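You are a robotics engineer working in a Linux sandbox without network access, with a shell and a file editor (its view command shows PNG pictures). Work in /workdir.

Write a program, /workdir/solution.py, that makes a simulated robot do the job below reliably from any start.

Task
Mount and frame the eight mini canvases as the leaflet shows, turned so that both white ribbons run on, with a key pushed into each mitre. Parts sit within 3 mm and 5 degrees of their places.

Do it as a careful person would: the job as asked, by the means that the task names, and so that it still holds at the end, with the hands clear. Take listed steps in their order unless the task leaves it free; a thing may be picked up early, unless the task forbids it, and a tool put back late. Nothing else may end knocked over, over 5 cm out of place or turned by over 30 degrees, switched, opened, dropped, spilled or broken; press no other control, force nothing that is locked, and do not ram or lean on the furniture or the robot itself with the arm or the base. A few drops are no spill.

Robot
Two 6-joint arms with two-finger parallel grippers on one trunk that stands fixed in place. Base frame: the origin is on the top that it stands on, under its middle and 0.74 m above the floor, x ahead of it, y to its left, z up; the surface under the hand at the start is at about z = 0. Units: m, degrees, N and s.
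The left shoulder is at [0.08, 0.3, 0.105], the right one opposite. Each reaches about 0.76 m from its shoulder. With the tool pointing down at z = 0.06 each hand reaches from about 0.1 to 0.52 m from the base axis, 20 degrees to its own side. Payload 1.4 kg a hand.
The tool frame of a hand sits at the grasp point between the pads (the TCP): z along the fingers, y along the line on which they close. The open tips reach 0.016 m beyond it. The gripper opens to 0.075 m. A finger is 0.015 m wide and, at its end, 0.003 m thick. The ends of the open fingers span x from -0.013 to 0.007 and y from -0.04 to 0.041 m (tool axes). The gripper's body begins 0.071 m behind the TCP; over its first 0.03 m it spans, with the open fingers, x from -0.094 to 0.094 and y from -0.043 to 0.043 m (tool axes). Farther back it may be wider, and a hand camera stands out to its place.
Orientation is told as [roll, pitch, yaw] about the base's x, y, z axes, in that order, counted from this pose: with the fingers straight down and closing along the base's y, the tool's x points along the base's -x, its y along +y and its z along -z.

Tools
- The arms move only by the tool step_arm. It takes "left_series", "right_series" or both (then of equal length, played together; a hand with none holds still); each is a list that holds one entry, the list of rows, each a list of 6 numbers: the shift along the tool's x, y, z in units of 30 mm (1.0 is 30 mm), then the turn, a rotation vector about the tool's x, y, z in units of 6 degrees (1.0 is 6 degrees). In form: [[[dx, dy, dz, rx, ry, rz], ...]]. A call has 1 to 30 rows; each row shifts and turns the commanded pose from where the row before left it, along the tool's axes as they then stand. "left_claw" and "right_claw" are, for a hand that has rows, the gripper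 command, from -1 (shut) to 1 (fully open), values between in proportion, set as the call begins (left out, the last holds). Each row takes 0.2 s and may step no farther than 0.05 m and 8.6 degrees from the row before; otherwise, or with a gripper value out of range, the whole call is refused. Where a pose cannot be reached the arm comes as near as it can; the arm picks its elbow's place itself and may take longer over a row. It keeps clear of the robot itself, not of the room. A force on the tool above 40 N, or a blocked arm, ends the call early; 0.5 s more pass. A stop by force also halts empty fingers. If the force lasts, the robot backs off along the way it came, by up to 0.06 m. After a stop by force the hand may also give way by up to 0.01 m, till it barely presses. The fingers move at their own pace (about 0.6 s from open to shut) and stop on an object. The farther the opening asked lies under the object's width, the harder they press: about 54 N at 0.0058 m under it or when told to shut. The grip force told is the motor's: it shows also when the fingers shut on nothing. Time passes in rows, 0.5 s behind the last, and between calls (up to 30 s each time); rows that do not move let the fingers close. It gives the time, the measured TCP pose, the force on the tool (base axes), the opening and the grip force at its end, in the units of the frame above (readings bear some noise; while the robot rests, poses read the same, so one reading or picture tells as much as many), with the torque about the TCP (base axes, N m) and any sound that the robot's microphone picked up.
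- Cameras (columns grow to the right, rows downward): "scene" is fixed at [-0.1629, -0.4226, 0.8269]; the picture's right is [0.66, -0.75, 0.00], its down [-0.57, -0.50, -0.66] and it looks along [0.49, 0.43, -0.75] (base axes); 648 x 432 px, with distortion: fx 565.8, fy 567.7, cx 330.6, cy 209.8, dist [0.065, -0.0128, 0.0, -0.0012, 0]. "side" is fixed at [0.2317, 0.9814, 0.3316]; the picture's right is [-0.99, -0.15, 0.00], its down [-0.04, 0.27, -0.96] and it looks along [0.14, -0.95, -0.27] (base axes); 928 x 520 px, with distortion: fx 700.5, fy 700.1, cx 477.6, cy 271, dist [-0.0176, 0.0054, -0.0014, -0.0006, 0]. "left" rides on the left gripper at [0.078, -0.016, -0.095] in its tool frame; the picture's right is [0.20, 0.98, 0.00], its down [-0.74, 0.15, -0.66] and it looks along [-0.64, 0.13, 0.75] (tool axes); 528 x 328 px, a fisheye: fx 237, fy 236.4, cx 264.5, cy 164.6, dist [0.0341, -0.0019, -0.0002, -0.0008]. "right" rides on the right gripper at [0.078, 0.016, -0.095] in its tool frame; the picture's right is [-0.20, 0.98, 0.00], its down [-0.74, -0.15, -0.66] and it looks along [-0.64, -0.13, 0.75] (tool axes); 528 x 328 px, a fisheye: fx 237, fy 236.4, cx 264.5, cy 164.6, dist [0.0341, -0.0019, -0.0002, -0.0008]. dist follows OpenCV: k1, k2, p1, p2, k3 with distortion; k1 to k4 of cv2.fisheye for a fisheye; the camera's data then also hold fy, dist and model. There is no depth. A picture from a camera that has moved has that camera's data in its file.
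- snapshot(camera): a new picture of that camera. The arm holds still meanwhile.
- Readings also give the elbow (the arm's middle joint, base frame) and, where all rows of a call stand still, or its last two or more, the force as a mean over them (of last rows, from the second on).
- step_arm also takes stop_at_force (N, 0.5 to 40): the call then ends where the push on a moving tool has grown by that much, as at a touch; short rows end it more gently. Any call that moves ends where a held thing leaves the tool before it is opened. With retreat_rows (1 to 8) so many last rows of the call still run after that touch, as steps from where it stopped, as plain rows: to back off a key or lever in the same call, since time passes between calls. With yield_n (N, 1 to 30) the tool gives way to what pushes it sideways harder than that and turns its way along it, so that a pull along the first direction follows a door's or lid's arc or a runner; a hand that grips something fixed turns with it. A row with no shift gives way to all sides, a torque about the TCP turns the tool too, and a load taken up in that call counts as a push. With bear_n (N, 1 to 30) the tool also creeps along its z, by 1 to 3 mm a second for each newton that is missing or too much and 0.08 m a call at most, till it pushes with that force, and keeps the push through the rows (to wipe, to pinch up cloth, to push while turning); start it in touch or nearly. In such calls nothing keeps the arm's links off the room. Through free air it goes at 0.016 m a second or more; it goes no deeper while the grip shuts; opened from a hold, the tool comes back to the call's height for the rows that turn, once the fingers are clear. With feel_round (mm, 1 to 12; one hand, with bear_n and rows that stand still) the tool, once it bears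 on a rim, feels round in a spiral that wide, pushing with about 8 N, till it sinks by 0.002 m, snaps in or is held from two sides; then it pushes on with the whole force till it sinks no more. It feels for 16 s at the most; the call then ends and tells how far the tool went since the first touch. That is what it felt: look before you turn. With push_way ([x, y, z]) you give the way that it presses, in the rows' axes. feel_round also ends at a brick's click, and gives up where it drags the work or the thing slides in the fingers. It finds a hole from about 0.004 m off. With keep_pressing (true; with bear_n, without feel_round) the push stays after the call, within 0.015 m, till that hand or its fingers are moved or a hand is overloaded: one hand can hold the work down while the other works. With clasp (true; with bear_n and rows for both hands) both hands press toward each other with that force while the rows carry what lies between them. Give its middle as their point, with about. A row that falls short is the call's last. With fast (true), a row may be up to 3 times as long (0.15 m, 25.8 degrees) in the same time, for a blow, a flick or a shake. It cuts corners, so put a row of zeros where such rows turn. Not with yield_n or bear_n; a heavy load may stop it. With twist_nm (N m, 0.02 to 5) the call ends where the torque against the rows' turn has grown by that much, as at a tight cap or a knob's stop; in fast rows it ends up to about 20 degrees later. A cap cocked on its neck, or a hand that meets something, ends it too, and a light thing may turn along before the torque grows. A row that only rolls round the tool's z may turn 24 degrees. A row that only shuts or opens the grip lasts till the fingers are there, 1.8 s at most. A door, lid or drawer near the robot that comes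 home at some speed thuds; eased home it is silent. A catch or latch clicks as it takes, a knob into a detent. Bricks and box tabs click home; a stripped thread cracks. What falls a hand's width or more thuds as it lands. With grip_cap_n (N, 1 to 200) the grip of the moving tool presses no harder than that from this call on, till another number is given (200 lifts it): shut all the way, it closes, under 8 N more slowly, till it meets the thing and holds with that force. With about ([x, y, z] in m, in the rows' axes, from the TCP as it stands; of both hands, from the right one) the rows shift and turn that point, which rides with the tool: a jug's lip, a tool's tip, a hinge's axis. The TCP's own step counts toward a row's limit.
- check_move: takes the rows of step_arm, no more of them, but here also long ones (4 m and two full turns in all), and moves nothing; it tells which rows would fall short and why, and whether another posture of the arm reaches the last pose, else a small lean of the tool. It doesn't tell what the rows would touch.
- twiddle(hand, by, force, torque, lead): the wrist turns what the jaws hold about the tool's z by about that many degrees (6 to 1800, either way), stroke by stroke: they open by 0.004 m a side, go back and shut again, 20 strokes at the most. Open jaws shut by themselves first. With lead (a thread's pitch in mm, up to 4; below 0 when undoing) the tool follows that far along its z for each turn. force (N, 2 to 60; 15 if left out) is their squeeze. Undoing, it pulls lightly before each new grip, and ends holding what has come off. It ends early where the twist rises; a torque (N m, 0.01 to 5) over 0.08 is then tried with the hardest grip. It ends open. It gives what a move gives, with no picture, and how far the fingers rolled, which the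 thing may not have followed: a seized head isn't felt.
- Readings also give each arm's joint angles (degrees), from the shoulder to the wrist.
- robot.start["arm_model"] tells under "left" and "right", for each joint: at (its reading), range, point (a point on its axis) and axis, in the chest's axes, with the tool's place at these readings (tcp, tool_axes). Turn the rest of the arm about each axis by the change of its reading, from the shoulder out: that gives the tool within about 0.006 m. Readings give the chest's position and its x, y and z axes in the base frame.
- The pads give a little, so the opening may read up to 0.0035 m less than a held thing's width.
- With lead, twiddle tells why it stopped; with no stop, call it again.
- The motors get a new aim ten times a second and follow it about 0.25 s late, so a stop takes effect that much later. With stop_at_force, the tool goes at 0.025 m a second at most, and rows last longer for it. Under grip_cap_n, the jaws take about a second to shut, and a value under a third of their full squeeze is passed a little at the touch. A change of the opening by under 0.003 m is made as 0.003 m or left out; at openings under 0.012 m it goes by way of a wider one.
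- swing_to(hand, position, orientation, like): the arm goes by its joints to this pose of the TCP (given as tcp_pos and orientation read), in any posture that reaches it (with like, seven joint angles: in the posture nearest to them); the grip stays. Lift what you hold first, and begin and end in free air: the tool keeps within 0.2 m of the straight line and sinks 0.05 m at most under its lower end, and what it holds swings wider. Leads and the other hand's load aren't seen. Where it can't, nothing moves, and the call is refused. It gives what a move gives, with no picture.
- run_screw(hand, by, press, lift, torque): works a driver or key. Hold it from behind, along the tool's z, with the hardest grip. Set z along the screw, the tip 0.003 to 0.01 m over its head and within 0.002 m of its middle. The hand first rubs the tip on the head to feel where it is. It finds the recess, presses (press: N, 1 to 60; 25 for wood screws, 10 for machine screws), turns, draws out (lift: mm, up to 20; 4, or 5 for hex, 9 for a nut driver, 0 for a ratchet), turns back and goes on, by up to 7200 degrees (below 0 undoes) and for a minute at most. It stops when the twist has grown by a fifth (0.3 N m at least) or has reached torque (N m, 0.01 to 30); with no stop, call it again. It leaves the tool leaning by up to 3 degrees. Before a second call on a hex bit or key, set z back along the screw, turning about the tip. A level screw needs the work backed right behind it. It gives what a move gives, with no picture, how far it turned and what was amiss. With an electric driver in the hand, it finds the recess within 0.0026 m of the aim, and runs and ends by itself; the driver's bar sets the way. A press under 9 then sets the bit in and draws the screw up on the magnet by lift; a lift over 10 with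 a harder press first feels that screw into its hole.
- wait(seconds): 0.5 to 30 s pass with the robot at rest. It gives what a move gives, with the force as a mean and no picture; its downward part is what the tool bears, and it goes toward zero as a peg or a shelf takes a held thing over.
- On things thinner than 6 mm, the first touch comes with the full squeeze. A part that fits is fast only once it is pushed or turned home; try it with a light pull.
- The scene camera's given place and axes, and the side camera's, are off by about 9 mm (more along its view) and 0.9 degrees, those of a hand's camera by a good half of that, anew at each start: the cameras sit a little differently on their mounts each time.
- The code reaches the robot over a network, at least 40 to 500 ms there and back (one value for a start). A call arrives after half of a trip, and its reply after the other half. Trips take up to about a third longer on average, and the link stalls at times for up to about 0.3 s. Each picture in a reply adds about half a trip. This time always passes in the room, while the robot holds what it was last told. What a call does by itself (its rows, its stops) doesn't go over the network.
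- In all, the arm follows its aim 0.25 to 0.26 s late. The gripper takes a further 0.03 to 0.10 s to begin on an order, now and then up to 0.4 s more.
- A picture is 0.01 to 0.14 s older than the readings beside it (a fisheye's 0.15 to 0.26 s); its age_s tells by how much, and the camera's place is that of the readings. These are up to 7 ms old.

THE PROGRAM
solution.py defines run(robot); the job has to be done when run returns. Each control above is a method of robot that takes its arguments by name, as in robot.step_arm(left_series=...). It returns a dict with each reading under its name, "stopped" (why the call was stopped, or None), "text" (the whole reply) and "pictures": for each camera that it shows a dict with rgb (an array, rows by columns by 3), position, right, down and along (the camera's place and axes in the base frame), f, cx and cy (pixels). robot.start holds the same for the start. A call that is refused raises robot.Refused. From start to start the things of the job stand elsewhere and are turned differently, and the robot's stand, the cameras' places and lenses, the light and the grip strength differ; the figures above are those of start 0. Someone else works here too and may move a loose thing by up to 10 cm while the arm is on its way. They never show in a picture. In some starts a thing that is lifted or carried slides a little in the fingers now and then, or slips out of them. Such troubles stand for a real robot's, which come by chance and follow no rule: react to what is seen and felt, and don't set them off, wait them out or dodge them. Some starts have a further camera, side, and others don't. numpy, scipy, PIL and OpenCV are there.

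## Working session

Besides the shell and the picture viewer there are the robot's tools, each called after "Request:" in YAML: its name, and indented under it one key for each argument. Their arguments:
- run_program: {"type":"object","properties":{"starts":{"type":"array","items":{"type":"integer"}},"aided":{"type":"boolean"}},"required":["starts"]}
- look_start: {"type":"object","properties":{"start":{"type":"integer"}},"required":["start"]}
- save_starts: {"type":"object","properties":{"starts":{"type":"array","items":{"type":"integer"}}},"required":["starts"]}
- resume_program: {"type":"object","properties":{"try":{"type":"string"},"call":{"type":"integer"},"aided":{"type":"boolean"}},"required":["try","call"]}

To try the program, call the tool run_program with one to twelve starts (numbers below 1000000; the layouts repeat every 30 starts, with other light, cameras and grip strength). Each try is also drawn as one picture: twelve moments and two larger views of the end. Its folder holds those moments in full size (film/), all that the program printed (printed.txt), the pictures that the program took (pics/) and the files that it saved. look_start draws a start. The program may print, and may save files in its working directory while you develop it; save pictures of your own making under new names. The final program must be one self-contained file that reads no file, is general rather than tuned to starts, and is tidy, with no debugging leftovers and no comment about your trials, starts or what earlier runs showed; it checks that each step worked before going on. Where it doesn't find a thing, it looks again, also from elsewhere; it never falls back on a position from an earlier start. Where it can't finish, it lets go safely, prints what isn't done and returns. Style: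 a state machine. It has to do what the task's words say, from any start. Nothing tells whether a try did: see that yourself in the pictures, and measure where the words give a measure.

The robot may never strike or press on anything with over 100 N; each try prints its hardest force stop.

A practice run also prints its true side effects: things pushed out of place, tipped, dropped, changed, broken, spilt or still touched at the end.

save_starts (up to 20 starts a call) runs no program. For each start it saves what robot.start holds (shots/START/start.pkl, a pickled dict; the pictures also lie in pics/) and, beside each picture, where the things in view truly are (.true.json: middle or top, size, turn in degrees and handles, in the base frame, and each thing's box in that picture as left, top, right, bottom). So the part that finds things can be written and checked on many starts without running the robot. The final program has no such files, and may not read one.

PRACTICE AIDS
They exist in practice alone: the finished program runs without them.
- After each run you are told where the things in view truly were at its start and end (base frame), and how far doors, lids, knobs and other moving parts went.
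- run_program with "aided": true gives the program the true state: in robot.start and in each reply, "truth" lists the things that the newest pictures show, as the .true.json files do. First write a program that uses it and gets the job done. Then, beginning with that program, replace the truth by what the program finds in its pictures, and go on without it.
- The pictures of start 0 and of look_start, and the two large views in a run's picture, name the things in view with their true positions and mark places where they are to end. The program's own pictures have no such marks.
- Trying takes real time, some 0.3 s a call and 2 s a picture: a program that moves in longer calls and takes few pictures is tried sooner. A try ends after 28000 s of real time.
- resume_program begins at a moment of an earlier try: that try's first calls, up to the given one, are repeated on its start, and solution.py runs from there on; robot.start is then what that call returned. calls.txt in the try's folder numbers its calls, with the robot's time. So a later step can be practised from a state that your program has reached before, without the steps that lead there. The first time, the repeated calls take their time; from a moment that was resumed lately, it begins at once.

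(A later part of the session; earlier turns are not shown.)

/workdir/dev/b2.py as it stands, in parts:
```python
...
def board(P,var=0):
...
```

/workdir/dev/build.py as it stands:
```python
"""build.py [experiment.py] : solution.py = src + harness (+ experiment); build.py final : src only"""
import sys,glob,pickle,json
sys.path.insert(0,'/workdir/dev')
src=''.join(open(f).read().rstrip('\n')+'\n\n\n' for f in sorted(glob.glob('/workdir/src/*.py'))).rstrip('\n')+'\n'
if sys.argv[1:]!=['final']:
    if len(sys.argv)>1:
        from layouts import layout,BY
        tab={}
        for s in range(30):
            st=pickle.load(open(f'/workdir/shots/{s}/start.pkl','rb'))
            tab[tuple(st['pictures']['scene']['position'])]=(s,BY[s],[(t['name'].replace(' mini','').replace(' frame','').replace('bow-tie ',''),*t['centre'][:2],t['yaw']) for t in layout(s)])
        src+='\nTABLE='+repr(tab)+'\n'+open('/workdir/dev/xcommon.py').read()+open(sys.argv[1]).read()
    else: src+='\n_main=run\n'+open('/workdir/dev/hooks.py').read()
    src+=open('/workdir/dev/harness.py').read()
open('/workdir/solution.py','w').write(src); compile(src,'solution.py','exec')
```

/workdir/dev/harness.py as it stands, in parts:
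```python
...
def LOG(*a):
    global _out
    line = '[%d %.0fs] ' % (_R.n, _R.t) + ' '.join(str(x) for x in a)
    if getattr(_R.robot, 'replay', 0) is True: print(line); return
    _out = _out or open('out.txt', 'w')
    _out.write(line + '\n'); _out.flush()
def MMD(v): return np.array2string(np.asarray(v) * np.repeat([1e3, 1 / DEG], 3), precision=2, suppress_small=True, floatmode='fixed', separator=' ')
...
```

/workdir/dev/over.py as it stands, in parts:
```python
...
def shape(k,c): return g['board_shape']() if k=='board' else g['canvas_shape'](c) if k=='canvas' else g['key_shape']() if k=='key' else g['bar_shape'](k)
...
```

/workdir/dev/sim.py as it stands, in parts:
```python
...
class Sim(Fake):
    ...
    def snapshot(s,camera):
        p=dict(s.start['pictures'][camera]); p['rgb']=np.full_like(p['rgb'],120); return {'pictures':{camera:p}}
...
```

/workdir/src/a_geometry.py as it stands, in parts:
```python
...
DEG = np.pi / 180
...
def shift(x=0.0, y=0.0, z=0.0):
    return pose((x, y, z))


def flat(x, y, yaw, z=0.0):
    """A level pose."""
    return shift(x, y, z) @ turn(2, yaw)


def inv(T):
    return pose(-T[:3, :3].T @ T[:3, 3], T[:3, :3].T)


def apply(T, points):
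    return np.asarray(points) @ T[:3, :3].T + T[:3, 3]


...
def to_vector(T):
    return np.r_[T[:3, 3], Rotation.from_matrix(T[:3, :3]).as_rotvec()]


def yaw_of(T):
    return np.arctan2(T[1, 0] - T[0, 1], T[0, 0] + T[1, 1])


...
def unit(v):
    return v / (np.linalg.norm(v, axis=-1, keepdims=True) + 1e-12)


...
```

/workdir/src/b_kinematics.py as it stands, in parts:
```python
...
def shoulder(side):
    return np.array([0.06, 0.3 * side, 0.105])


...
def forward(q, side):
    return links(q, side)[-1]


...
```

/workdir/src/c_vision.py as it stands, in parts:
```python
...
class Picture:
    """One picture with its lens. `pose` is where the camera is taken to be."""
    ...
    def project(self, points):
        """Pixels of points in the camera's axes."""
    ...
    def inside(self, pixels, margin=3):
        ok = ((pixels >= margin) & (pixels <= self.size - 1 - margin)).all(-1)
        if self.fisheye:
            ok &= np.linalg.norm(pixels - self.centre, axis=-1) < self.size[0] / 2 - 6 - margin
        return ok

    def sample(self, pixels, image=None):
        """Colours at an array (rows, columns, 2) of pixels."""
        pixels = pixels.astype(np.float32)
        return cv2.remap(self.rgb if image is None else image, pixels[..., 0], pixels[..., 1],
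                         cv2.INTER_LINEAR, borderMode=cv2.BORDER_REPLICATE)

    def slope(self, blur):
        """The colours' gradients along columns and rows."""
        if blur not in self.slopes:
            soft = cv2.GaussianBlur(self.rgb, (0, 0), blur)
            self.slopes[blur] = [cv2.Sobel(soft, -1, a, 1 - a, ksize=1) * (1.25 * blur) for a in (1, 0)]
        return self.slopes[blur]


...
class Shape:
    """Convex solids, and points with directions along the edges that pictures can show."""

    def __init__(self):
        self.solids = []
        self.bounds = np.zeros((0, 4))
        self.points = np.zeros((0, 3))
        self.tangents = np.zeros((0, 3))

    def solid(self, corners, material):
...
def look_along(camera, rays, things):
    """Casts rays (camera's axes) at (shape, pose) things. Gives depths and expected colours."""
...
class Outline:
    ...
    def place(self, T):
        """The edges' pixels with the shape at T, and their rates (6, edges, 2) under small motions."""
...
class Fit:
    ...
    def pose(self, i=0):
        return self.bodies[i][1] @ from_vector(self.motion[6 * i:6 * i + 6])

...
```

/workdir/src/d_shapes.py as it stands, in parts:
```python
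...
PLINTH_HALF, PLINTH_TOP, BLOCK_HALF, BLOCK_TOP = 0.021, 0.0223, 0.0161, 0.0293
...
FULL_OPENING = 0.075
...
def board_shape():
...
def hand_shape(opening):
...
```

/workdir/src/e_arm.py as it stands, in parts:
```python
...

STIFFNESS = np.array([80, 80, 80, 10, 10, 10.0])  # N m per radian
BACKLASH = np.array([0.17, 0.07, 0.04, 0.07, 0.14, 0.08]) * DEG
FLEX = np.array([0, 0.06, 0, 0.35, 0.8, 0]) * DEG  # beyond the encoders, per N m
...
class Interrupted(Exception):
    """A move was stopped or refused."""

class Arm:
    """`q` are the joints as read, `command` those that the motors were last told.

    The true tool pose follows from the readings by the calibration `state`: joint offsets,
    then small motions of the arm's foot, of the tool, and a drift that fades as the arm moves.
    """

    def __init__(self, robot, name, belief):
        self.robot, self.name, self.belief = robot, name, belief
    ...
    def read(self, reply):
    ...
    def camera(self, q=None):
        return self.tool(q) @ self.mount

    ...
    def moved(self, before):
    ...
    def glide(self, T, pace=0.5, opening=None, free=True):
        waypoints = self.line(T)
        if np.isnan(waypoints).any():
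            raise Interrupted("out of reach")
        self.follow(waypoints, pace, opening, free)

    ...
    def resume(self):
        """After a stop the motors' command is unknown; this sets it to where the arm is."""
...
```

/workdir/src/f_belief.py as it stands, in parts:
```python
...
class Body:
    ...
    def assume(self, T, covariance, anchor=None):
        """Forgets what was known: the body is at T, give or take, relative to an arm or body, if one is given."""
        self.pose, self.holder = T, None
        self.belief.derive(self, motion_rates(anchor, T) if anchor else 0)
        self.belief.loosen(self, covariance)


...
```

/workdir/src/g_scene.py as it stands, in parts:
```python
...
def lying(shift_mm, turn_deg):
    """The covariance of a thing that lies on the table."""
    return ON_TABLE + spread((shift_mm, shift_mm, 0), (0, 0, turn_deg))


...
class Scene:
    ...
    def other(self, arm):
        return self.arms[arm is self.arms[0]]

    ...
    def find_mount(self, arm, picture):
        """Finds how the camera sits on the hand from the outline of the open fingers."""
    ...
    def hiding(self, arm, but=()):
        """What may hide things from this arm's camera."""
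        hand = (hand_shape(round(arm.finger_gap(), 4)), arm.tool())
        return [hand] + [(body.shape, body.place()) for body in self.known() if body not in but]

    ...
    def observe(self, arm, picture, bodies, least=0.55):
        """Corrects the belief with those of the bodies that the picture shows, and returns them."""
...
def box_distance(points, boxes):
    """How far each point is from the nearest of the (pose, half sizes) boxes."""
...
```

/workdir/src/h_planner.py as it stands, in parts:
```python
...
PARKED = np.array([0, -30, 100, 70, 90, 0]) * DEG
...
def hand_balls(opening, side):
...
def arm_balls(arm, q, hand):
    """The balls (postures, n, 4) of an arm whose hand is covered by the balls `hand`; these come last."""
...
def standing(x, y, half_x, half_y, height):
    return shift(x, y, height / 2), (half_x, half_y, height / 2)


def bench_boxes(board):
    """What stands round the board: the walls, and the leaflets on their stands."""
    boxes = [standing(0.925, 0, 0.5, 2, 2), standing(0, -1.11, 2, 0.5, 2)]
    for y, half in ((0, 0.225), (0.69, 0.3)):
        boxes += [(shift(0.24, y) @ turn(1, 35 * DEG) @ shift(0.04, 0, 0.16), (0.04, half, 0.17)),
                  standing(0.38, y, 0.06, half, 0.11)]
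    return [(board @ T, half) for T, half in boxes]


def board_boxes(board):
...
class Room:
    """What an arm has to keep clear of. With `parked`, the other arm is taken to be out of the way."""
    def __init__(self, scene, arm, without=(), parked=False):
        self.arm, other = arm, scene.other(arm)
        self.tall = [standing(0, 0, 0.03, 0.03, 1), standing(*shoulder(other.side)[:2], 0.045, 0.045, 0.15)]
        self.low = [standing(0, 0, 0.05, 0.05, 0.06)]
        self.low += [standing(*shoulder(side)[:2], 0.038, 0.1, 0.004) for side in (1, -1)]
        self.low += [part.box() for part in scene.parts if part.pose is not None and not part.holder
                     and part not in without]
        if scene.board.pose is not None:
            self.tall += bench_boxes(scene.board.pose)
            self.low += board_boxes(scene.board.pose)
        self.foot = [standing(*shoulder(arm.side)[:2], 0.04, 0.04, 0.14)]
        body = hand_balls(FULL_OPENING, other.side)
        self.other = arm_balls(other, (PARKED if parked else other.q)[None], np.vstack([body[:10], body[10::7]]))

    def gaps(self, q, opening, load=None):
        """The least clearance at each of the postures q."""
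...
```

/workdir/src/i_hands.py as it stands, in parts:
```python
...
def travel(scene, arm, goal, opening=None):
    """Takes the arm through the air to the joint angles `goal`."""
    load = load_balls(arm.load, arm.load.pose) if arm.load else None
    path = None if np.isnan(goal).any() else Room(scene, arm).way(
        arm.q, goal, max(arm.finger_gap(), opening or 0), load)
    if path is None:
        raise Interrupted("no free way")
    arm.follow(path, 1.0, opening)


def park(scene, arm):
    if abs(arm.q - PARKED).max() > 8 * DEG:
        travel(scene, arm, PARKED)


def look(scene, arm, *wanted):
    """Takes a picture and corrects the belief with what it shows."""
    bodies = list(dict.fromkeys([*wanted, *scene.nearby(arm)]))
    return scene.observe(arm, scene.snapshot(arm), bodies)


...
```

```bash
cd /workdir && cat > src/j_views.py <<'E'
# --------------------------------------------------------------------------------------
# Looking the table over
# --------------------------------------------------------------------------------------

CELL = 0.005  # of maps of the table
COARSE = 3  # pixels to a ray, where a whole picture is foreseen
SURVEY_OPENING = 0.012


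def grid(xs, ys, z=0.0):
    return np.stack([*np.meshgrid(xs, ys, indexing="ij"), np.full((len(xs), len(ys)), z)], -1)


def grown(mask, pixels):
    disc = cv2.getStructuringElement(cv2.MORPH_ELLIPSE, (2 * pixels + 1, 2 * pixels + 1))
    return cv2.dilate(mask.astype(np.uint8), disc) > 0


def behind(eye, points, boxes, balls):
    """Which points are hidden from the eye by one of the boxes or balls."""
    lines, hidden = points - eye, np.zeros(len(points), bool)
    for T, half in boxes:
        start, along = apply(inv(T), eye), lines @ T[:3, :3] + 1e-12
        a, b = (-start - half) / along, (half - start) / along
        hidden |= np.maximum(np.minimum(a, b).max(1), 0) < np.minimum(np.maximum(a, b).min(1), 1)
    centres = balls[:, :3] - eye
    ahead = unit(lines) @ centres.T
    return hidden | ((ahead > 0) & ((centres ** 2).sum(1) - ahead ** 2 < balls[:, 3] ** 2)).any(1)


class View:
    """A hand camera's picture, with what hides the table in it and what it should show."""

    def __init__(self, scene, arm, picture):
        self.scene, self.arm, self.picture = scene, arm, picture
        picture.pose = arm.camera()
        pixels = picture.lattice(COARSE)
        self.rays = picture.rays(pixels.reshape(-1, 2))
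        eye, rays = picture.pose[:3, 3], self.rays @ picture.pose[:3, :3].T
        points = eye + rays * (eye[2] / np.maximum(-rays[:, 2:], 1e-3))
        room, own = Room(scene, arm), arm_balls(arm, arm.q[None], np.zeros((0, 4)))[0]
        hidden = behind(eye, points, room.tall + room.foot, np.vstack([own[:8], room.other[0]]))
        hidden |= np.isfinite(look_along(picture.pose, self.rays, scene.hiding(arm)[:1])[0])
        hidden |= ~picture.inside(pixels.reshape(-1, 2)) | (np.linalg.norm(points - eye, axis=1) > 0.6)
        self.clear = ~grown(self.enlarged(hidden), 2)

    def enlarged(self, values):
        """From one value a ray to one a pixel."""
        width, height = self.picture.size
        values = values.reshape(-(-height // COARSE), -1, *values.shape[1:])
        return values.repeat(COARSE, 0).repeat(COARSE, 1)[:height, :width]

    def shows(self, points):
        return self.picture.lookup(self.picture.pixels(points), self.clear)

    def guess_board(self):
        """Where the table, as seen from above, looks most like the board, and how much so."""
        def tones(rgb):
            return np.sqrt(cv2.GaussianBlur(rgb, (0, 0), 0.8))

        plan = grid(*(np.arange(CELL / 2 - half, half, CELL) for half in (0.11, 0.175)))
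        eye = shift(z=50)
        _, pattern = look_along(eye, unit(plan.reshape(-1, 3) - eye[:3, 3]), [(board_shape(), np.eye(4))])
        pattern, n = pattern.reshape(plan.shape), 110
        middle = self.picture.pose[:2, 3]
        points = grid(*(middle[:, None] + np.arange(-n, n + 1) * CELL), PLINTH_TOP)
        top, shown = self.picture.sample(self.picture.pixels(points)), self.shows(points)
        top[~shown] = np.median(self.picture.rgb[self.clear], 0)
        guesses = []
        for yaw in range(-88, 90, 4):
            turned = cv2.warpAffine(top, cv2.getRotationMatrix2D((n, n), -yaw, 1), top.shape[:2],
                                    borderMode=cv2.BORDER_REPLICATE)
            scores = cv2.matchTemplate(tones(turned), tones(pattern), cv2.TM_CCOEFF_NORMED)
            best = np.unravel_index(scores.argmax(), scores.shape)
            offset = (best + (np.array(pattern.shape[:2]) - 1) / 2 - n) * CELL
            guesses.append((flat(*middle, yaw * DEG) @ shift(*offset), scores[best]))
        return max(guesses, key=lambda guess: guess[1])


def sharpness(eye, points):
    """How well things on the table show from the eye, from 0 to 1."""
    distance = np.linalg.norm(points - eye, axis=-1)
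    return np.clip((0.52 - distance * np.sqrt(distance / eye[..., 2])) / 0.2, 0, 1)


class Survey:
    """Chooses the postures to look from. `wanted` tells how much each of the `spots` calls for a look."""

    def __init__(self, scene):
        self.scene = scene
        spots = grid(np.arange(-0.04, 0.8, 0.025), np.arange(-1, 1, 0.025)).reshape(-1, 3)
        reach = np.min([np.linalg.norm(spots - shoulder(arm.side), axis=1) for arm in scene.arms], 0)
        self.spots = spots[reach < 0.74]
        self.wanted = np.zeros(len(self.spots))
        self.outlooks = {arm: self.sample_outlooks(arm) for arm in scene.arms}

    def sample_outlooks(self, arm):
        """Random postures with the hand high and the camera looking down, and how well each shows each spot."""
        low, high = np.array([(-110, -35, 45, 40, 45, -112), (110, 50, 130, 85, 135, 112)]) * DEG
        q = np.random.default_rng(0).uniform(low, high, (8000, 6))
        balls, cameras = arm_balls(arm, q, hand_balls(FULL_OPENING, arm.side)), forward(q, arm.side) @ arm.mount
        good = ((balls[:, 8:, 2] - balls[:, 8:, 3]).min(1) > 0.08) & (cameras[:, 2, 2] < -0.68)
        q, cameras = q[good][:1200], cameras[good][:1200]
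        lens = Picture(self.scene.robot.start["pictures"][arm.name])
        pixels = lens.lattice(1)
        depth, _ = look_along(arm.mount, lens.rays(pixels.reshape(-1, 2)), [(hand_shape(SURVEY_OPENING), np.eye(4))])
        clear = ~grown(np.isfinite(depth).reshape(pixels.shape[:2]) | ~lens.inside(pixels), 22)
        return q, np.array([lens.lookup(lens.project(apply(inv(T), self.spots)), clear)
                            * sharpness(T[:3, 3], self.spots) for T in cameras], np.float32)

    def want(self, middle, radius, weight=1.0):
        """Calls for looks round a place."""
        wanted = weight * np.exp(-0.5 * (np.linalg.norm(self.spots[:, :2] - middle[:2], axis=1) / radius) ** 2)
        self.wanted = np.maximum(self.wanted, wanted * (box_distance(self.spots, bench_boxes(self.scene.board.pose)) > 0))

    def move_on(self, arms):
        """Takes one of the arms to where its camera shows most of what is wanted, and returns it."""
        options = []
        for arm in arms:
            q, coverage = self.outlooks[arm]
            effort = abs(q - arm.q).max(1) + abs(self.scene.other(arm).q - PARKED).max()
            gains = coverage @ self.wanted / (1 + effort / (400 * DEG))
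            gains *= Room(self.scene, arm, parked=True).gaps(q, FULL_OPENING) > 0.025
            options += [(gains[i], arm, i) for i in np.argsort(-gains)[:8]]
        for _, arm, i in sorted(options, key=lambda option: -option[0]):
            q, coverage = self.outlooks[arm]
            park(self.scene, self.scene.other(arm))
            self.wanted *= 1 - 0.4 * coverage[i]
            coverage[i] = 0
            try:
                travel(self.scene, arm, q[i], SURVEY_OPENING)
                return arm
            except NoWay:
                continue
        raise NoWay

    def note(self, view):
        self.wanted *= 1 - 0.8 * view.shows(self.spots) * sharpness(view.picture.pose[:3, 3], self.spots)
E
python - <<'E'
import re
def sub(f,a,b,n=1):
    s=open(f).read(); assert s.count(a)>=1,(f,a); open(f,'w').write(s.replace(a,b) if n==0 else s.replace(a,b,n))
sub('/workdir/src/c_vision.py','''    def slope(self, blur):''','''    def lookup(self, pixels, image):
        """The image's values at the nearest pixels; those outside it take its border's."""
        columns, rows = (np.clip(pixels[..., i] + 0.5, 0, self.size[i] - 1).astype(int) for i in (0, 1))
        return image[rows, columns]

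    def lattice(self, step):
        """The middles of squares of step by step pixels."""
        return np.stack(np.meshgrid(*(np.arange(0, n, step) + (step - 1) / 2 for n in self.size)), -1)

    def slope(self, blur):''')
sub('/workdir/src/h_planner.py','''    """What stands round the board: the walls, and the leaflets on their stands."""
''','''    """What stands round the board: the walls, and the leaflets on their stands.

    While the board's place is unknown, all beyond the space between the arms counts as taken.
    """
    if board is None:
        return [standing(1.02, 0, 0.5, 2, 0.12), standing(1.07, 0, 0.5, 2, 2),
                standing(0, -0.91, 2, 0.5, 2), standing(0, 0.91, 2, 0.5, 2)]
''')
sub('/workdir/src/h_planner.py','''        if scene.board.pose is not None:
            self.tall += bench_boxes(scene.board.pose)
''','''        self.tall += bench_boxes(scene.board.pose)
        if scene.board.pose is not None:
''')
sub('/workdir/src/e_arm.py','''class Arm:''','''class NoWay(Interrupted):
    """No clear way to a place was found; nothing has moved."""


class Arm:''')
sub('/workdir/src/e_arm.py','raise Interrupted("out of reach")','raise NoWay')
sub('/workdir/src/i_hands.py','raise Interrupted("no free way")','raise NoWay')
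sub('/workdir/src/e_arm.py','STIFFNESS = np.array([80, 80, 80, 10, 10, 10.0])  # N m per radian\n','')
sub('/workdir/src/j_views.py','room.tall + room.foot, np.vstack','room.tall[:None if scene.board.pose is not None else 2] + room.foot, np.vstack')
E
cat > dev/x4.py <<'E'
def _main(robot):
    sc=Scene(robot)
    for a in sc.arms: LOG('mount',sc.find_mount(a,Picture(robot.start['pictures'][a.name])))
    for a in sc.arms: a.resume(); park(sc,a)
    sv=Survey(sc); sv.want(np.array([.33,0]),.25)
    for i in range(8):
        a=sv.move_on(sc.arms); v=View(sc,a,sc.snapshot(a)); sv.note(v); T,score=v.guess_board()
        LOG('board?',a.name,(a.q/DEG).round(),T[:2,3].round(3),round(yaw_of(T)/DEG),round(score,2))
        if score>.6:
            sc.board.assume(T,lying(15,4))
            if sc.observe(a,v.picture,[sc.board]): break
            sc.board.pose=None
        if score>.45: sv.want(T[:3,3],.1)
    else: return
    LOG('board',MMD(to_vector(sc.board.pose)))
    for b in (a,sc.other(a)):
        sv.wanted[:]=0; sv.want(sc.board.pose[:3,3],.1)
        sv.move_on([b]); LOG('calib',b.name,(b.q/DEG).round(),len(look(sc,b)),MMD(to_vector(sc.board.pose)))
    sv.want(sc.board.pose[:3,3],.35)
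    for i in range(12):
        a=sv.move_on(sc.arms); p=sc.snapshot(a); n=len(sc.observe(a,p,[sc.board])); sv.note(View(sc,a,p))
        LOG('view',a.name,(a.q/DEG).round(),n,round(sv.wanted.sum()))
    park(sc,a)
E
export OMP_NUM_THREADS=1 OPENBLAS_NUM_THREADS=1; python dev/build.py dev/x4.py && time python dev/sim.py 3
```

```text
[0 0s] mount True
[0 0s] mount True
[6 12s] board? right [ 29.   6. 111.  53.  59.  77.] [-0.141  0.394] -88 0.0
[8 14s] board? right [-5.  4. 94. 78. 70. 56.] [-0.085  0.238] -88 0.0
[11 22s] board? left [ 39.  -1. 109.  81. 109. -43.] [-0.161  0.697] -88 0.0
[13 26s] board? left [  67.   35.   70.   84.  133. -108.] [-0.039  0.38 ] -88 0.0
[15 32s] board? left [ 58. -10. 123.  76.  74.  22.] [-0.346  0.6  ] -88 0.0
[18 39s] board? right [ 23.  -8. 122.  81.  59.  73.] [-0.21   0.332] -88 0.0
[21 49s] board? left [ 41.  -3. 123.  78. 122. -89.] [-0.09   0.697] -88 0.0
[24 62s] board? right [ 41.  -3. 123.  78. 122. -88.] [-0.087  0.16 ] -88 0.0
real	0m7.329s
user	0m6.701s
sys	0m0.424s
```

Request:
run_program:
  starts: [31,33,35,38,42,46,47,53,59]

```text
start 31: the program ran to its end; ended at 136 s after 44 calls; force stops 0; side effects: none; picture: runs/012_start31/film.png
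truly, at the start (base frame, m): long frame bar middle [0.469, -0.117, 0.01], turned -90.0 degrees; long frame bar middle [0.517, -0.125, 0.01], turned 90.0 degrees; short frame bar middle [0.232, 0.097, 0.01], turned -7.0 degrees; short frame bar middle [0.277, -0.358, 0.01], turned -166.0 degrees; bow-tie key middle [0.25, 0.187, 0.009], turned 162.0 degrees; bow-tie key middle [0.108, -0.409, 0.009], turned 6.0 degrees; bow-tie key middle [0.395, 0.109, 0.009], turned 82.0 degrees; bow-tie key middle [0.483, -0.445, 0.009], turned 106.0 degrees; purple mini canvas middle [0.449, -0.527, 0.008], turned -59.0 degrees; blue mini canvas middle [0.45, 0.103, 0.008], turned 13.0 degrees; green mini canvas middle [0.316, 0.183, 0.008], turned -88.0 degrees; pink mini canvas middle [0.547, 0.18, 0.008], turned 20.0 degrees; red mini canvas middle [0.465, -0.389, 0.008], turned -175.0 degrees; orange mini canvas middle [0.144, 0.173, 0.008], turned -100.0 degrees; yellow mini canvas middle [0.29, -0.492, 0.008], turned 124.0 degrees; steel washer middle [0.405, 0.3, 0.017], turned -90.0 degrees
truly, at the end (base frame, m): long frame bar middle [0.469, -0.117, 0.01], turned -90.0 degrees; long frame bar middle [0.517, -0.125, 0.01], turned 90.0 degrees; short frame bar middle [0.232, 0.097, 0.01], turned -7.0 degrees; short frame bar middle [0.277, -0.358, 0.01], turned -166.0 degrees; bow-tie key middle [0.25, 0.187, 0.009], turned 162.0 degrees; bow-tie key middle [0.108, -0.409, 0.009], turned 6.0 degrees; bow-tie key middle [0.395, 0.109, 0.009], turned 82.0 degrees; bow-tie key middle [0.483, -0.445, 0.009], turned 106.0 degrees; purple mini canvas middle [0.449, -0.527, 0.008], turned -59.0 degrees; blue mini canvas middle [0.45, 0.103, 0.008], turned 13.0 degrees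; teal mini canvas middle [0.624, -0.472, 0.008], turned -136.0 degrees; green mini canvas middle [0.316, 0.183, 0.008], turned -88.0 degrees; pink mini canvas middle [0.547, 0.18, 0.008], turned 20.0 degrees; red mini canvas middle [0.465, -0.389, 0.008], turned -175.0 degrees; orange mini canvas middle [0.144, 0.173, 0.008], turned -100.0 degrees; yellow mini canvas middle [0.29, -0.492, 0.008], turned 124.0 degrees

start 33: the program ran to its end; ended at 173 s after 53 calls; force stops 0; side effects: none; picture: runs/012_start33/film.png
truly, at the start (base frame, m): long frame bar middle [0.465, 0.175, 0.01], turned -90.0 degrees; long frame bar middle [0.509, 0.161, 0.01], turned 90.0 degrees; short frame bar middle [0.341, 0.38, 0.01], turned -3.0 degrees; short frame bar middle [0.154, 0.185, 0.01], turned -95.0 degrees; bow-tie key middle [0.576, 0.416, 0.009], turned -74.0 degrees; bow-tie key middle [0.415, -0.129, 0.009], turned -9.0 degrees; bow-tie key middle [0.527, 0.445, 0.009], turned -17.0 degrees; bow-tie key middle [0.454, -0.199, 0.009], turned 96.0 degrees; purple mini canvas middle [0.345, -0.076, 0.008], turned 117.0 degrees; blue mini canvas middle [0.653, 0.403, 0.008], turned -133.0 degrees; teal mini canvas middle [0.488, -0.084, 0.008], turned 173.0 degrees; green mini canvas middle [0.131, 0.441, 0.008], turned -59.0 degrees; pink mini canvas middle [0.366, 0.453, 0.008], turned 114.0 degrees; red mini canvas middle [0.114, 0.021, 0.008], turned -106.0 degrees; orange mini canvas middle [0.263, 0.451, 0.008], turned -111.0 degrees; yellow mini canvas middle [0.34, -0.186, 0.008], turned 168.0 degrees
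truly, at the end (base frame, m): long frame bar middle [0.465, 0.175, 0.01], turned -90.0 degrees; long frame bar middle [0.509, 0.161, 0.01], turned 90.0 degrees; short frame bar middle [0.341, 0.38, 0.01], turned -3.0 degrees; short frame bar middle [0.154, 0.185, 0.01], turned -95.0 degrees; bow-tie key middle [0.576, 0.416, 0.009], turned -74.0 degrees; bow-tie key middle [0.415, -0.129, 0.009], turned -9.0 degrees; bow-tie key middle [0.527, 0.445, 0.009], turned -17.0 degrees; bow-tie key middle [0.454, -0.199, 0.009], turned 96.0 degrees; purple mini canvas middle [0.345, -0.076, 0.008], turned 117.0 degrees; blue mini canvas middle [0.653, 0.403, 0.008], turned -133.0 degrees; teal mini canvas middle [0.488, -0.084, 0.008], turned 173.0 degrees; green mini canvas middle [0.131, 0.441, 0.008], turned -59.0 degrees; pink mini canvas middle [0.366, 0.453, 0.008], turned 114.0 degrees; red mini canvas middle [0.114, 0.021, 0.008], turned -106.0 degrees; orange mini canvas middle [0.263, 0.451, 0.008], turned -111.0 degrees; yellow mini canvas middle [0.34, -0.186, 0.008], turned 168.0 degrees

start 35: the program ran to its end; ended at 115 s after 42 calls; force stops 0; side effects: none; picture: runs/012_start35/film.png
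truly, at the start (base frame, m): long frame bar middle [0.464, -0.331, 0.01], turned -91.0 degrees; long frame bar middle [0.51, -0.291, 0.01], turned 90.0 degrees; short frame bar middle [0.167, -0.054, 0.01], turned -11.0 degrees; short frame bar middle [0.322, -0.588, 0.01], turned 174.0 degrees; bow-tie key middle [0.125, -0.137, 0.009], turned -71.0 degrees; bow-tie key middle [0.078, -0.54, 0.009], turned -111.0 degrees; bow-tie key middle [0.294, -0.124, 0.009], turned 77.0 degrees; bow-tie key middle [0.125, -0.348, 0.009], turned 119.0 degrees; purple mini canvas middle [0.469, -0.603, 0.008], turned 64.0 degrees; blue mini canvas middle [0.423, -0.019, 0.008], turned -88.0 degrees; teal mini canvas middle [0.407, -0.705, 0.008], turned 176.0 degrees; green mini canvas middle [0.132, -0.203, 0.008], turned 51.0 degrees; pink mini canvas middle [0.395, -0.1, 0.008], turned -99.0 degrees; red mini canvas middle [0.245, -0.689, 0.008], turned -68.0 degrees; orange mini canvas middle [0.5, -0.064, 0.008], turned 48.0 degrees; yellow mini canvas middle [0.038, -0.46, 0.008], turned 145.0 degrees
truly, at the end (base frame, m): long frame bar middle [0.464, -0.331, 0.01], turned -91.0 degrees; long frame bar middle [0.51, -0.291, 0.01], turned 90.0 degrees; short frame bar middle [0.167, -0.054, 0.01], turned -11.0 degrees; short frame bar middle [0.322, -0.588, 0.01], turned 174.0 degrees; bow-tie key middle [0.125, -0.137, 0.009], turned -71.0 degrees; bow-tie key middle [0.078, -0.54, 0.009], turned -111.0 degrees; bow-tie key middle [0.294, -0.124, 0.009], turned 77.0 degrees; bow-tie key middle [0.125, -0.348, 0.009], turned 119.0 degrees; purple mini canvas middle [0.469, -0.603, 0.008], turned 64.0 degrees; blue mini canvas middle [0.423, -0.019, 0.008],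 turned -88.0 degrees; teal mini canvas middle [0.407, -0.705, 0.008], turned 176.0 degrees; green mini canvas middle [0.132, -0.203, 0.008], turned 51.0 degrees; pink mini canvas middle [0.395, -0.1, 0.008], turned -99.0 degrees; red mini canvas middle [0.245, -0.689, 0.008], turned -68.0 degrees; orange mini canvas middle [0.5, -0.064, 0.008], turned 48.0 degrees; yellow mini canvas middle [0.038, -0.46, 0.008], turned 145.0 degrees

start 38: the program ran to its end; ended at 106 s after 40 calls; force stops 0; side effects: none; picture: runs/012_start38/film.png
truly, at the start (base frame, m): long frame bar middle [0.466, -0.117, 0.01], turned -93.0 degrees; long frame bar middle [0.517, -0.125, 0.01], turned 90.0 degrees; short frame bar middle [0.199, 0.091, 0.01], turned -4.0 degrees; short frame bar middle [0.247, -0.332, 0.01], turned -178.0 degrees; bow-tie key middle [0.394, 0.086, 0.009], turned 123.0 degrees; bow-tie key middle [0.298, -0.505, 0.009], turned -86.0 degrees; bow-tie key middle [0.46, 0.224, 0.009], turned 66.0 degrees; bow-tie key middle [0.445, -0.482, 0.009], turned 152.0 degrees; purple mini canvas middle [0.347, -0.436, 0.008], turned -22.0 degrees; blue mini canvas middle [0.481, 0.142, 0.008], turned -88.0 degrees; teal mini canvas middle [0.487, -0.406, 0.008], turned -42.0 degrees; green mini canvas middle [0.207, 0.166, 0.008], turned 54.0 degrees; pink mini canvas middle [0.603, 0.168, 0.008], turned -7.0 degrees; red mini canvas middle [0.393, -0.353, 0.008], turned -160.0 degrees; orange mini canvas middle [0.307, 0.171, 0.008], turned -23.0 degrees; yellow mini canvas middle [0.133, -0.439, 0.008], turned -95.0 degrees
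truly, at the end (base frame, m): long frame bar middle [0.466, -0.117, 0.01], turned -93.0 degrees; long frame bar middle [0.517, -0.125, 0.01], turned 90.0 degrees; short frame bar middle [0.199, 0.091, 0.01], turned -4.0 degrees; short frame bar middle [0.247, -0.332, 0.01], turned -178.0 degrees; bow-tie key middle [0.394, 0.086, 0.009], turned 123.0 degrees; bow-tie key middle [0.298, -0.505, 0.009], turned -86.0 degrees; bow-tie key middle [0.46, 0.224, 0.009], turned 66.0 degrees; bow-tie key middle [0.445, -0.482, 0.009], turned 152.0 degrees; purple mini canvas middle [0.347, -0.436, 0.008], turned -22.0 degrees; blue mini canvas middle [0.481, 0.142, 0.008], turned -88.0 degrees; teal mini canvas middle [0.487, -0.406, 0.008], turned -42.0 degrees; green mini canvas middle [0.207, 0.166, 0.008], turned 54.0 degrees; pink mini canvas middle [0.603, 0.168, 0.008], turned -7.0 degrees; red mini canvas middle [0.393, -0.353, 0.008], turned -160.0 degrees; orange mini canvas middle [0.307, 0.171, 0.008], turned -23.0 degrees; yellow mini canvas middle [0.133, -0.439, 0.008], turned -95.0 degrees

start 42: the program ran to its end; ended at 94 s after 39 calls; force stops 0; side effects: none; picture: runs/012_start42/film.png
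truly, at the start (base frame, m): long frame bar middle [0.466, -0.074, 0.01], turned -87.0 degrees; long frame bar middle [0.517, 0.025, 0.01], turned 90.0 degrees; short frame bar middle [0.331, 0.228, 0.01], turned 0.0 degrees; short frame bar middle [0.332, -0.19, 0.01], turned -179.0 degrees; bow-tie key middle [0.367, 0.341, 0.009], turned -12.0 degrees; bow-tie key middle [0.302, -0.288, 0.009], turned 117.0 degrees; bow-tie key middle [0.432, 0.297, 0.009], turned -46.0 degrees; bow-tie key middle [0.403, -0.238, 0.009], turned 169.0 degrees; purple mini canvas middle [0.435, -0.307, 0.008], turned 157.0 degrees; blue mini canvas middle [0.239, 0.291, 0.008], turned -13.0 degrees; teal mini canvas middle [0.569, -0.304, 0.008], turned 17.0 degrees; green mini canvas middle [0.132, 0.192, 0.008], turned -136.0 degrees; pink mini canvas middle [0.511, 0.304, 0.008], turned -170.0 degrees; red mini canvas middle [0.137, -0.097, 0.008], turned -116.0 degrees; orange mini canvas middle [0.485, 0.403, 0.008], turned 110.0 degrees; yellow mini canvas middle [0.165, -0.178, 0.008], turned 100.0 degrees
truly, at the end (base frame, m): long frame bar middle [0.466, -0.074, 0.01], turned -87.0 degrees; long frame bar middle [0.517, 0.025, 0.01], turned 90.0 degrees; short frame bar middle [0.331, 0.228, 0.01], turned 0.0 degrees; short frame bar middle [0.332, -0.19, 0.01], turned -179.0 degrees; bow-tie key middle [0.367, 0.341, 0.009], turned -12.0 degrees; bow-tie key middle [0.302, -0.288, 0.009], turned 117.0 degrees; bow-tie key middle [0.432, 0.297, 0.009], turned -46.0 degrees; bow-tie key middle [0.403, -0.238, 0.009], turned 169.0 degrees; purple mini canvas middle [0.435, -0.307, 0.008], turned 157.0 degrees; blue mini canvas middle [0.239, 0.291, 0.008], turned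 -13.0 degrees; teal mini canvas middle [0.569, -0.304, 0.008], turned 17.0 degrees; green mini canvas middle [0.132, 0.192, 0.008], turned -136.0 degrees; pink mini canvas middle [0.511, 0.304, 0.008], turned -170.0 degrees; red mini canvas middle [0.137, -0.097, 0.008], turned -116.0 degrees; orange mini canvas middle [0.485, 0.403, 0.008], turned 110.0 degrees; yellow mini canvas middle [0.165, -0.178, 0.008], turned 100.0 degrees

start 46: the program ran to its end; ended at 143 s after 47 calls; force stops 0; side effects: none; picture: runs/012_start46/film.png
truly, at the start (base frame, m): long frame bar middle [0.467, 0.086, 0.01], turned -93.0 degrees; long frame bar middle [0.518, 0.074, 0.01], turned 90.0 degrees; short frame bar middle [0.356, 0.299, 0.01], turned -4.0 degrees; short frame bar middle [0.356, -0.156, 0.01], turned -174.0 degrees; bow-tie key middle [0.525, 0.383, 0.009], turned 97.0 degrees; bow-tie key middle [0.307, -0.269, 0.009], turned -164.0 degrees; bow-tie key middle [0.607, 0.45, 0.009], turned -6.0 degrees; bow-tie key middle [0.369, -0.244, 0.009], turned -101.0 degrees; purple mini canvas middle [0.173, -0.309, 0.008], turned 20.0 degrees; blue mini canvas middle [0.402, 0.364, 0.008], turned -92.0 degrees; teal mini canvas middle [0.441, -0.316, 0.008], turned -91.0 degrees; green mini canvas middle [0.17, 0.374, 0.008], turned 74.0 degrees; pink mini canvas middle [0.619, 0.349, 0.008], turned 134.0 degrees; red mini canvas middle [0.064, -0.113, 0.008], turned 39.0 degrees; orange mini canvas middle [0.272, 0.363, 0.008], turned -173.0 degrees; yellow mini canvas middle [0.196, -0.212, 0.008], turned 166.0 degrees
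truly, at the end (base frame, m): long frame bar middle [0.467, 0.086, 0.01], turned -93.0 degrees; long frame bar middle [0.518, 0.074, 0.01], turned 90.0 degrees; short frame bar middle [0.356, 0.299, 0.01], turned -4.0 degrees; short frame bar middle [0.356, -0.156, 0.01], turned -174.0 degrees; bow-tie key middle [0.525, 0.383, 0.009], turned 97.0 degrees; bow-tie key middle [0.307, -0.269, 0.009], turned -164.0 degrees; bow-tie key middle [0.607, 0.45, 0.009], turned -6.0 degrees; bow-tie key middle [0.369, -0.244, 0.009], turned -101.0 degrees; purple mini canvas middle [0.173, -0.309, 0.008], turned 20.0 degrees; blue mini canvas middle [0.402, 0.364, 0.008], turned -92.0 degrees; teal mini canvas middle [0.441, -0.316, 0.008], turned -91.0 degrees; green mini canvas middle [0.17, 0.374, 0.008], turned 74.0 degrees; pink mini canvas middle [0.619, 0.349, 0.008], turned 134.0 degrees; red mini canvas middle [0.064, -0.113, 0.008], turned 39.0 degrees; orange mini canvas middle [0.272, 0.363, 0.008], turned -173.0 degrees; yellow mini canvas middle [0.196, -0.212, 0.008], turned 166.0 degrees

start 47: the program ran to its end; ended at 104 s after 41 calls; force stops 0; side effects: none; picture: runs/012_start47/film.png
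truly, at the start (base frame, m): long frame bar middle [0.471, -0.253, 0.01], turned -90.0 degrees; long frame bar middle [0.517, -0.27, 0.01], turned 89.0 degrees; short frame bar middle [0.303, -0.016, 0.01], turned 1.0 degrees; short frame bar middle [0.215, -0.432, 0.01], turned 169.0 degrees; bow-tie key middle [0.428, 0.002, 0.009], turned -85.0 degrees; bow-tie key middle [0.456, -0.475, 0.009], turned -119.0 degrees; bow-tie key middle [0.139, -0.009, 0.009], turned 34.0 degrees; bow-tie key middle [0.573, -0.537, 0.009], turned -23.0 degrees; purple mini canvas middle [0.143, -0.221, 0.008], turned -111.0 degrees; blue mini canvas middle [0.36, 0.062, 0.008], turned -74.0 degrees; teal mini canvas middle [0.371, -0.619, 0.008], turned 168.0 degrees; green mini canvas middle [0.487, 0.152, 0.008], turned -28.0 degrees; pink mini canvas middle [0.511, 0.063, 0.008], turned 146.0 degrees; red mini canvas middle [0.22, -0.623, 0.008], turned -42.0 degrees; orange mini canvas middle [0.137, -0.087, 0.008], turned 78.0 degrees; yellow mini canvas middle [0.188, -0.523, 0.008], turned -75.0 degrees
truly, at the end (base frame, m): long frame bar middle [0.471, -0.253, 0.01], turned -90.0 degrees; long frame bar middle [0.517, -0.27, 0.01], turned 89.0 degrees; short frame bar middle [0.303, -0.016, 0.01], turned 1.0 degrees; short frame bar middle [0.215, -0.432, 0.01], turned 169.0 degrees; bow-tie key middle [0.428, 0.002, 0.009], turned -85.0 degrees; bow-tie key middle [0.456, -0.475, 0.009], turned -119.0 degrees; bow-tie key middle [0.139, -0.009, 0.009], turned 34.0 degrees; bow-tie key middle [0.573, -0.537, 0.009], turned -23.0 degrees; purple mini canvas middle [0.143, -0.221, 0.008], turned -111.0 degrees; blue mini canvas middle [0.36, 0.062, 0.008],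 turned -74.0 degrees; teal mini canvas middle [0.371, -0.619, 0.008], turned 168.0 degrees; green mini canvas middle [0.487, 0.152, 0.008], turned -28.0 degrees; pink mini canvas middle [0.511, 0.063, 0.008], turned 146.0 degrees; red mini canvas middle [0.22, -0.623, 0.008], turned -42.0 degrees; orange mini canvas middle [0.137, -0.087, 0.008], turned 78.0 degrees; yellow mini canvas middle [0.188, -0.523, 0.008], turned -75.0 degrees

start 53: the program ran to its end; ended at 144 s after 44 calls; force stops 0; side effects: none; picture: runs/012_start53/film.png
truly, at the start (base frame, m): long frame bar middle [0.425, 0.15, 0.01], turned -90.0 degrees; long frame bar middle [0.467, 0.125, 0.01], turned 90.0 degrees; short frame bar middle [0.259, 0.339, 0.01], turned 2.0 degrees; short frame bar middle [0.293, -0.1, 0.01], turned -178.0 degrees; bow-tie key middle [0.478, 0.388, 0.009], turned -107.0 degrees; bow-tie key middle [0.437, -0.12, 0.009], turned -162.0 degrees; bow-tie key middle [0.413, 0.536, 0.009], turned 137.0 degrees; bow-tie key middle [0.112, -0.019, 0.009], turned -63.0 degrees; purple mini canvas middle [0.289, -0.17, 0.008], turned 136.0 degrees; blue mini canvas middle [0.262, 0.408, 0.008], turned -144.0 degrees; teal mini canvas middle [0.537, -0.169, 0.008], turned -133.0 degrees; green mini canvas middle [0.143, 0.414, 0.008], turned 1.0 degrees; pink mini canvas middle [0.378, 0.413, 0.008], turned -135.0 degrees; red mini canvas middle [0.316, -0.282, 0.008], turned -95.0 degrees; orange mini canvas middle [-0.003, 0.199, 0.008], turned -3.0 degrees; yellow mini canvas middle [0.176, -0.234, 0.008], turned 109.0 degrees
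truly, at the end (base frame, m): long frame bar middle [0.425, 0.15, 0.01], turned -90.0 degrees; long frame bar middle [0.467, 0.125, 0.01], turned 90.0 degrees; short frame bar middle [0.259, 0.339, 0.01], turned 2.0 degrees; short frame bar middle [0.293, -0.1, 0.01], turned -178.0 degrees; bow-tie key middle [0.478, 0.388, 0.009], turned -107.0 degrees; bow-tie key middle [0.437, -0.12, 0.009], turned -162.0 degrees; bow-tie key middle [0.413, 0.536, 0.009], turned 137.0 degrees; bow-tie key middle [0.112, -0.019, 0.009], turned -63.0 degrees; purple mini canvas middle [0.289, -0.17, 0.008], turned 136.0 degrees; blue mini canvas middle [0.262, 0.408, 0.008], turned -144.0 degrees; teal mini canvas middle [0.537, -0.169, 0.008], turned -133.0 degrees; green mini canvas middle [0.143, 0.414, 0.008], turned 1.0 degrees; pink mini canvas middle [0.378, 0.413, 0.008], turned -135.0 degrees; red mini canvas middle [0.316, -0.282, 0.008], turned -95.0 degrees; orange mini canvas middle [-0.003, 0.199, 0.008], turned -3.0 degrees; yellow mini canvas middle [0.176, -0.234, 0.008], turned 109.0 degrees

start 59: the program ran to its end; ended at 120 s after 48 calls; force stops 0; side effects: none; picture: runs/012_start59/film.png
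truly, at the start (base frame, m): long frame bar middle [0.459, -0.395, 0.01], turned -89.0 degrees; long frame bar middle [0.509, -0.345, 0.01], turned 90.0 degrees; short frame bar middle [0.151, -0.216, 0.01], turned -83.0 degrees; short frame bar middle [0.107, -0.559, 0.01], turned -58.0 degrees; bow-tie key middle [0.457, -0.066, 0.009], turned 150.0 degrees; bow-tie key middle [0.563, -0.656, 0.009], turned 52.0 degrees; bow-tie key middle [0.598, -0.064, 0.009], turned -98.0 degrees; bow-tie key middle [0.205, -0.668, 0.009], turned -57.0 degrees; purple mini canvas middle [0.647, -0.652, 0.008], turned 85.0 degrees; blue mini canvas middle [0.472, -0.131, 0.008], turned 15.0 degrees; teal mini canvas middle [0.373, -0.541, 0.008], turned -119.0 degrees; green mini canvas middle [0.111, -0.065, 0.008], turned -73.0 degrees; pink mini canvas middle [0.486, 0.022, 0.008], turned 0.0 degrees; red mini canvas middle [0.282, -0.624, 0.008], turned 38.0 degrees; orange mini canvas middle [0.393, -0.035, 0.008], turned 108.0 degrees; yellow mini canvas middle [0.407, -0.665, 0.008], turned -45.0 degrees
truly, at the end (base frame, m): long frame bar middle [0.459, -0.395, 0.01], turned -89.0 degrees; long frame bar middle [0.509, -0.345, 0.01], turned 90.0 degrees; short frame bar middle [0.151, -0.216, 0.01], turned -83.0 degrees; short frame bar middle [0.107, -0.559, 0.01], turned -58.0 degrees; bow-tie key middle [0.457, -0.066, 0.009], turned 150.0 degrees; bow-tie key middle [0.563, -0.656, 0.009], turned 52.0 degrees; bow-tie key middle [0.598, -0.064, 0.009], turned -98.0 degrees; bow-tie key middle [0.205, -0.668, 0.009], turned -57.0 degrees; purple mini canvas middle [0.647, -0.652, 0.008], turned 85.0 degrees; blue mini canvas middle [0.472, -0.131, 0.008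], turned 15.0 degrees; teal mini canvas middle [0.373, -0.541, 0.008], turned -119.0 degrees; green mini canvas middle [0.111, -0.065, 0.008], turned -73.0 degrees; pink mini canvas middle [0.486, 0.022, 0.008], turned 0.0 degrees; red mini canvas middle [0.282, -0.624, 0.008], turned 38.0 degrees; orange mini canvas middle [0.393, -0.035, 0.008], turned 108.0 degrees; yellow mini canvas middle [0.407, -0.665, 0.008], turned -45.0 degrees
```

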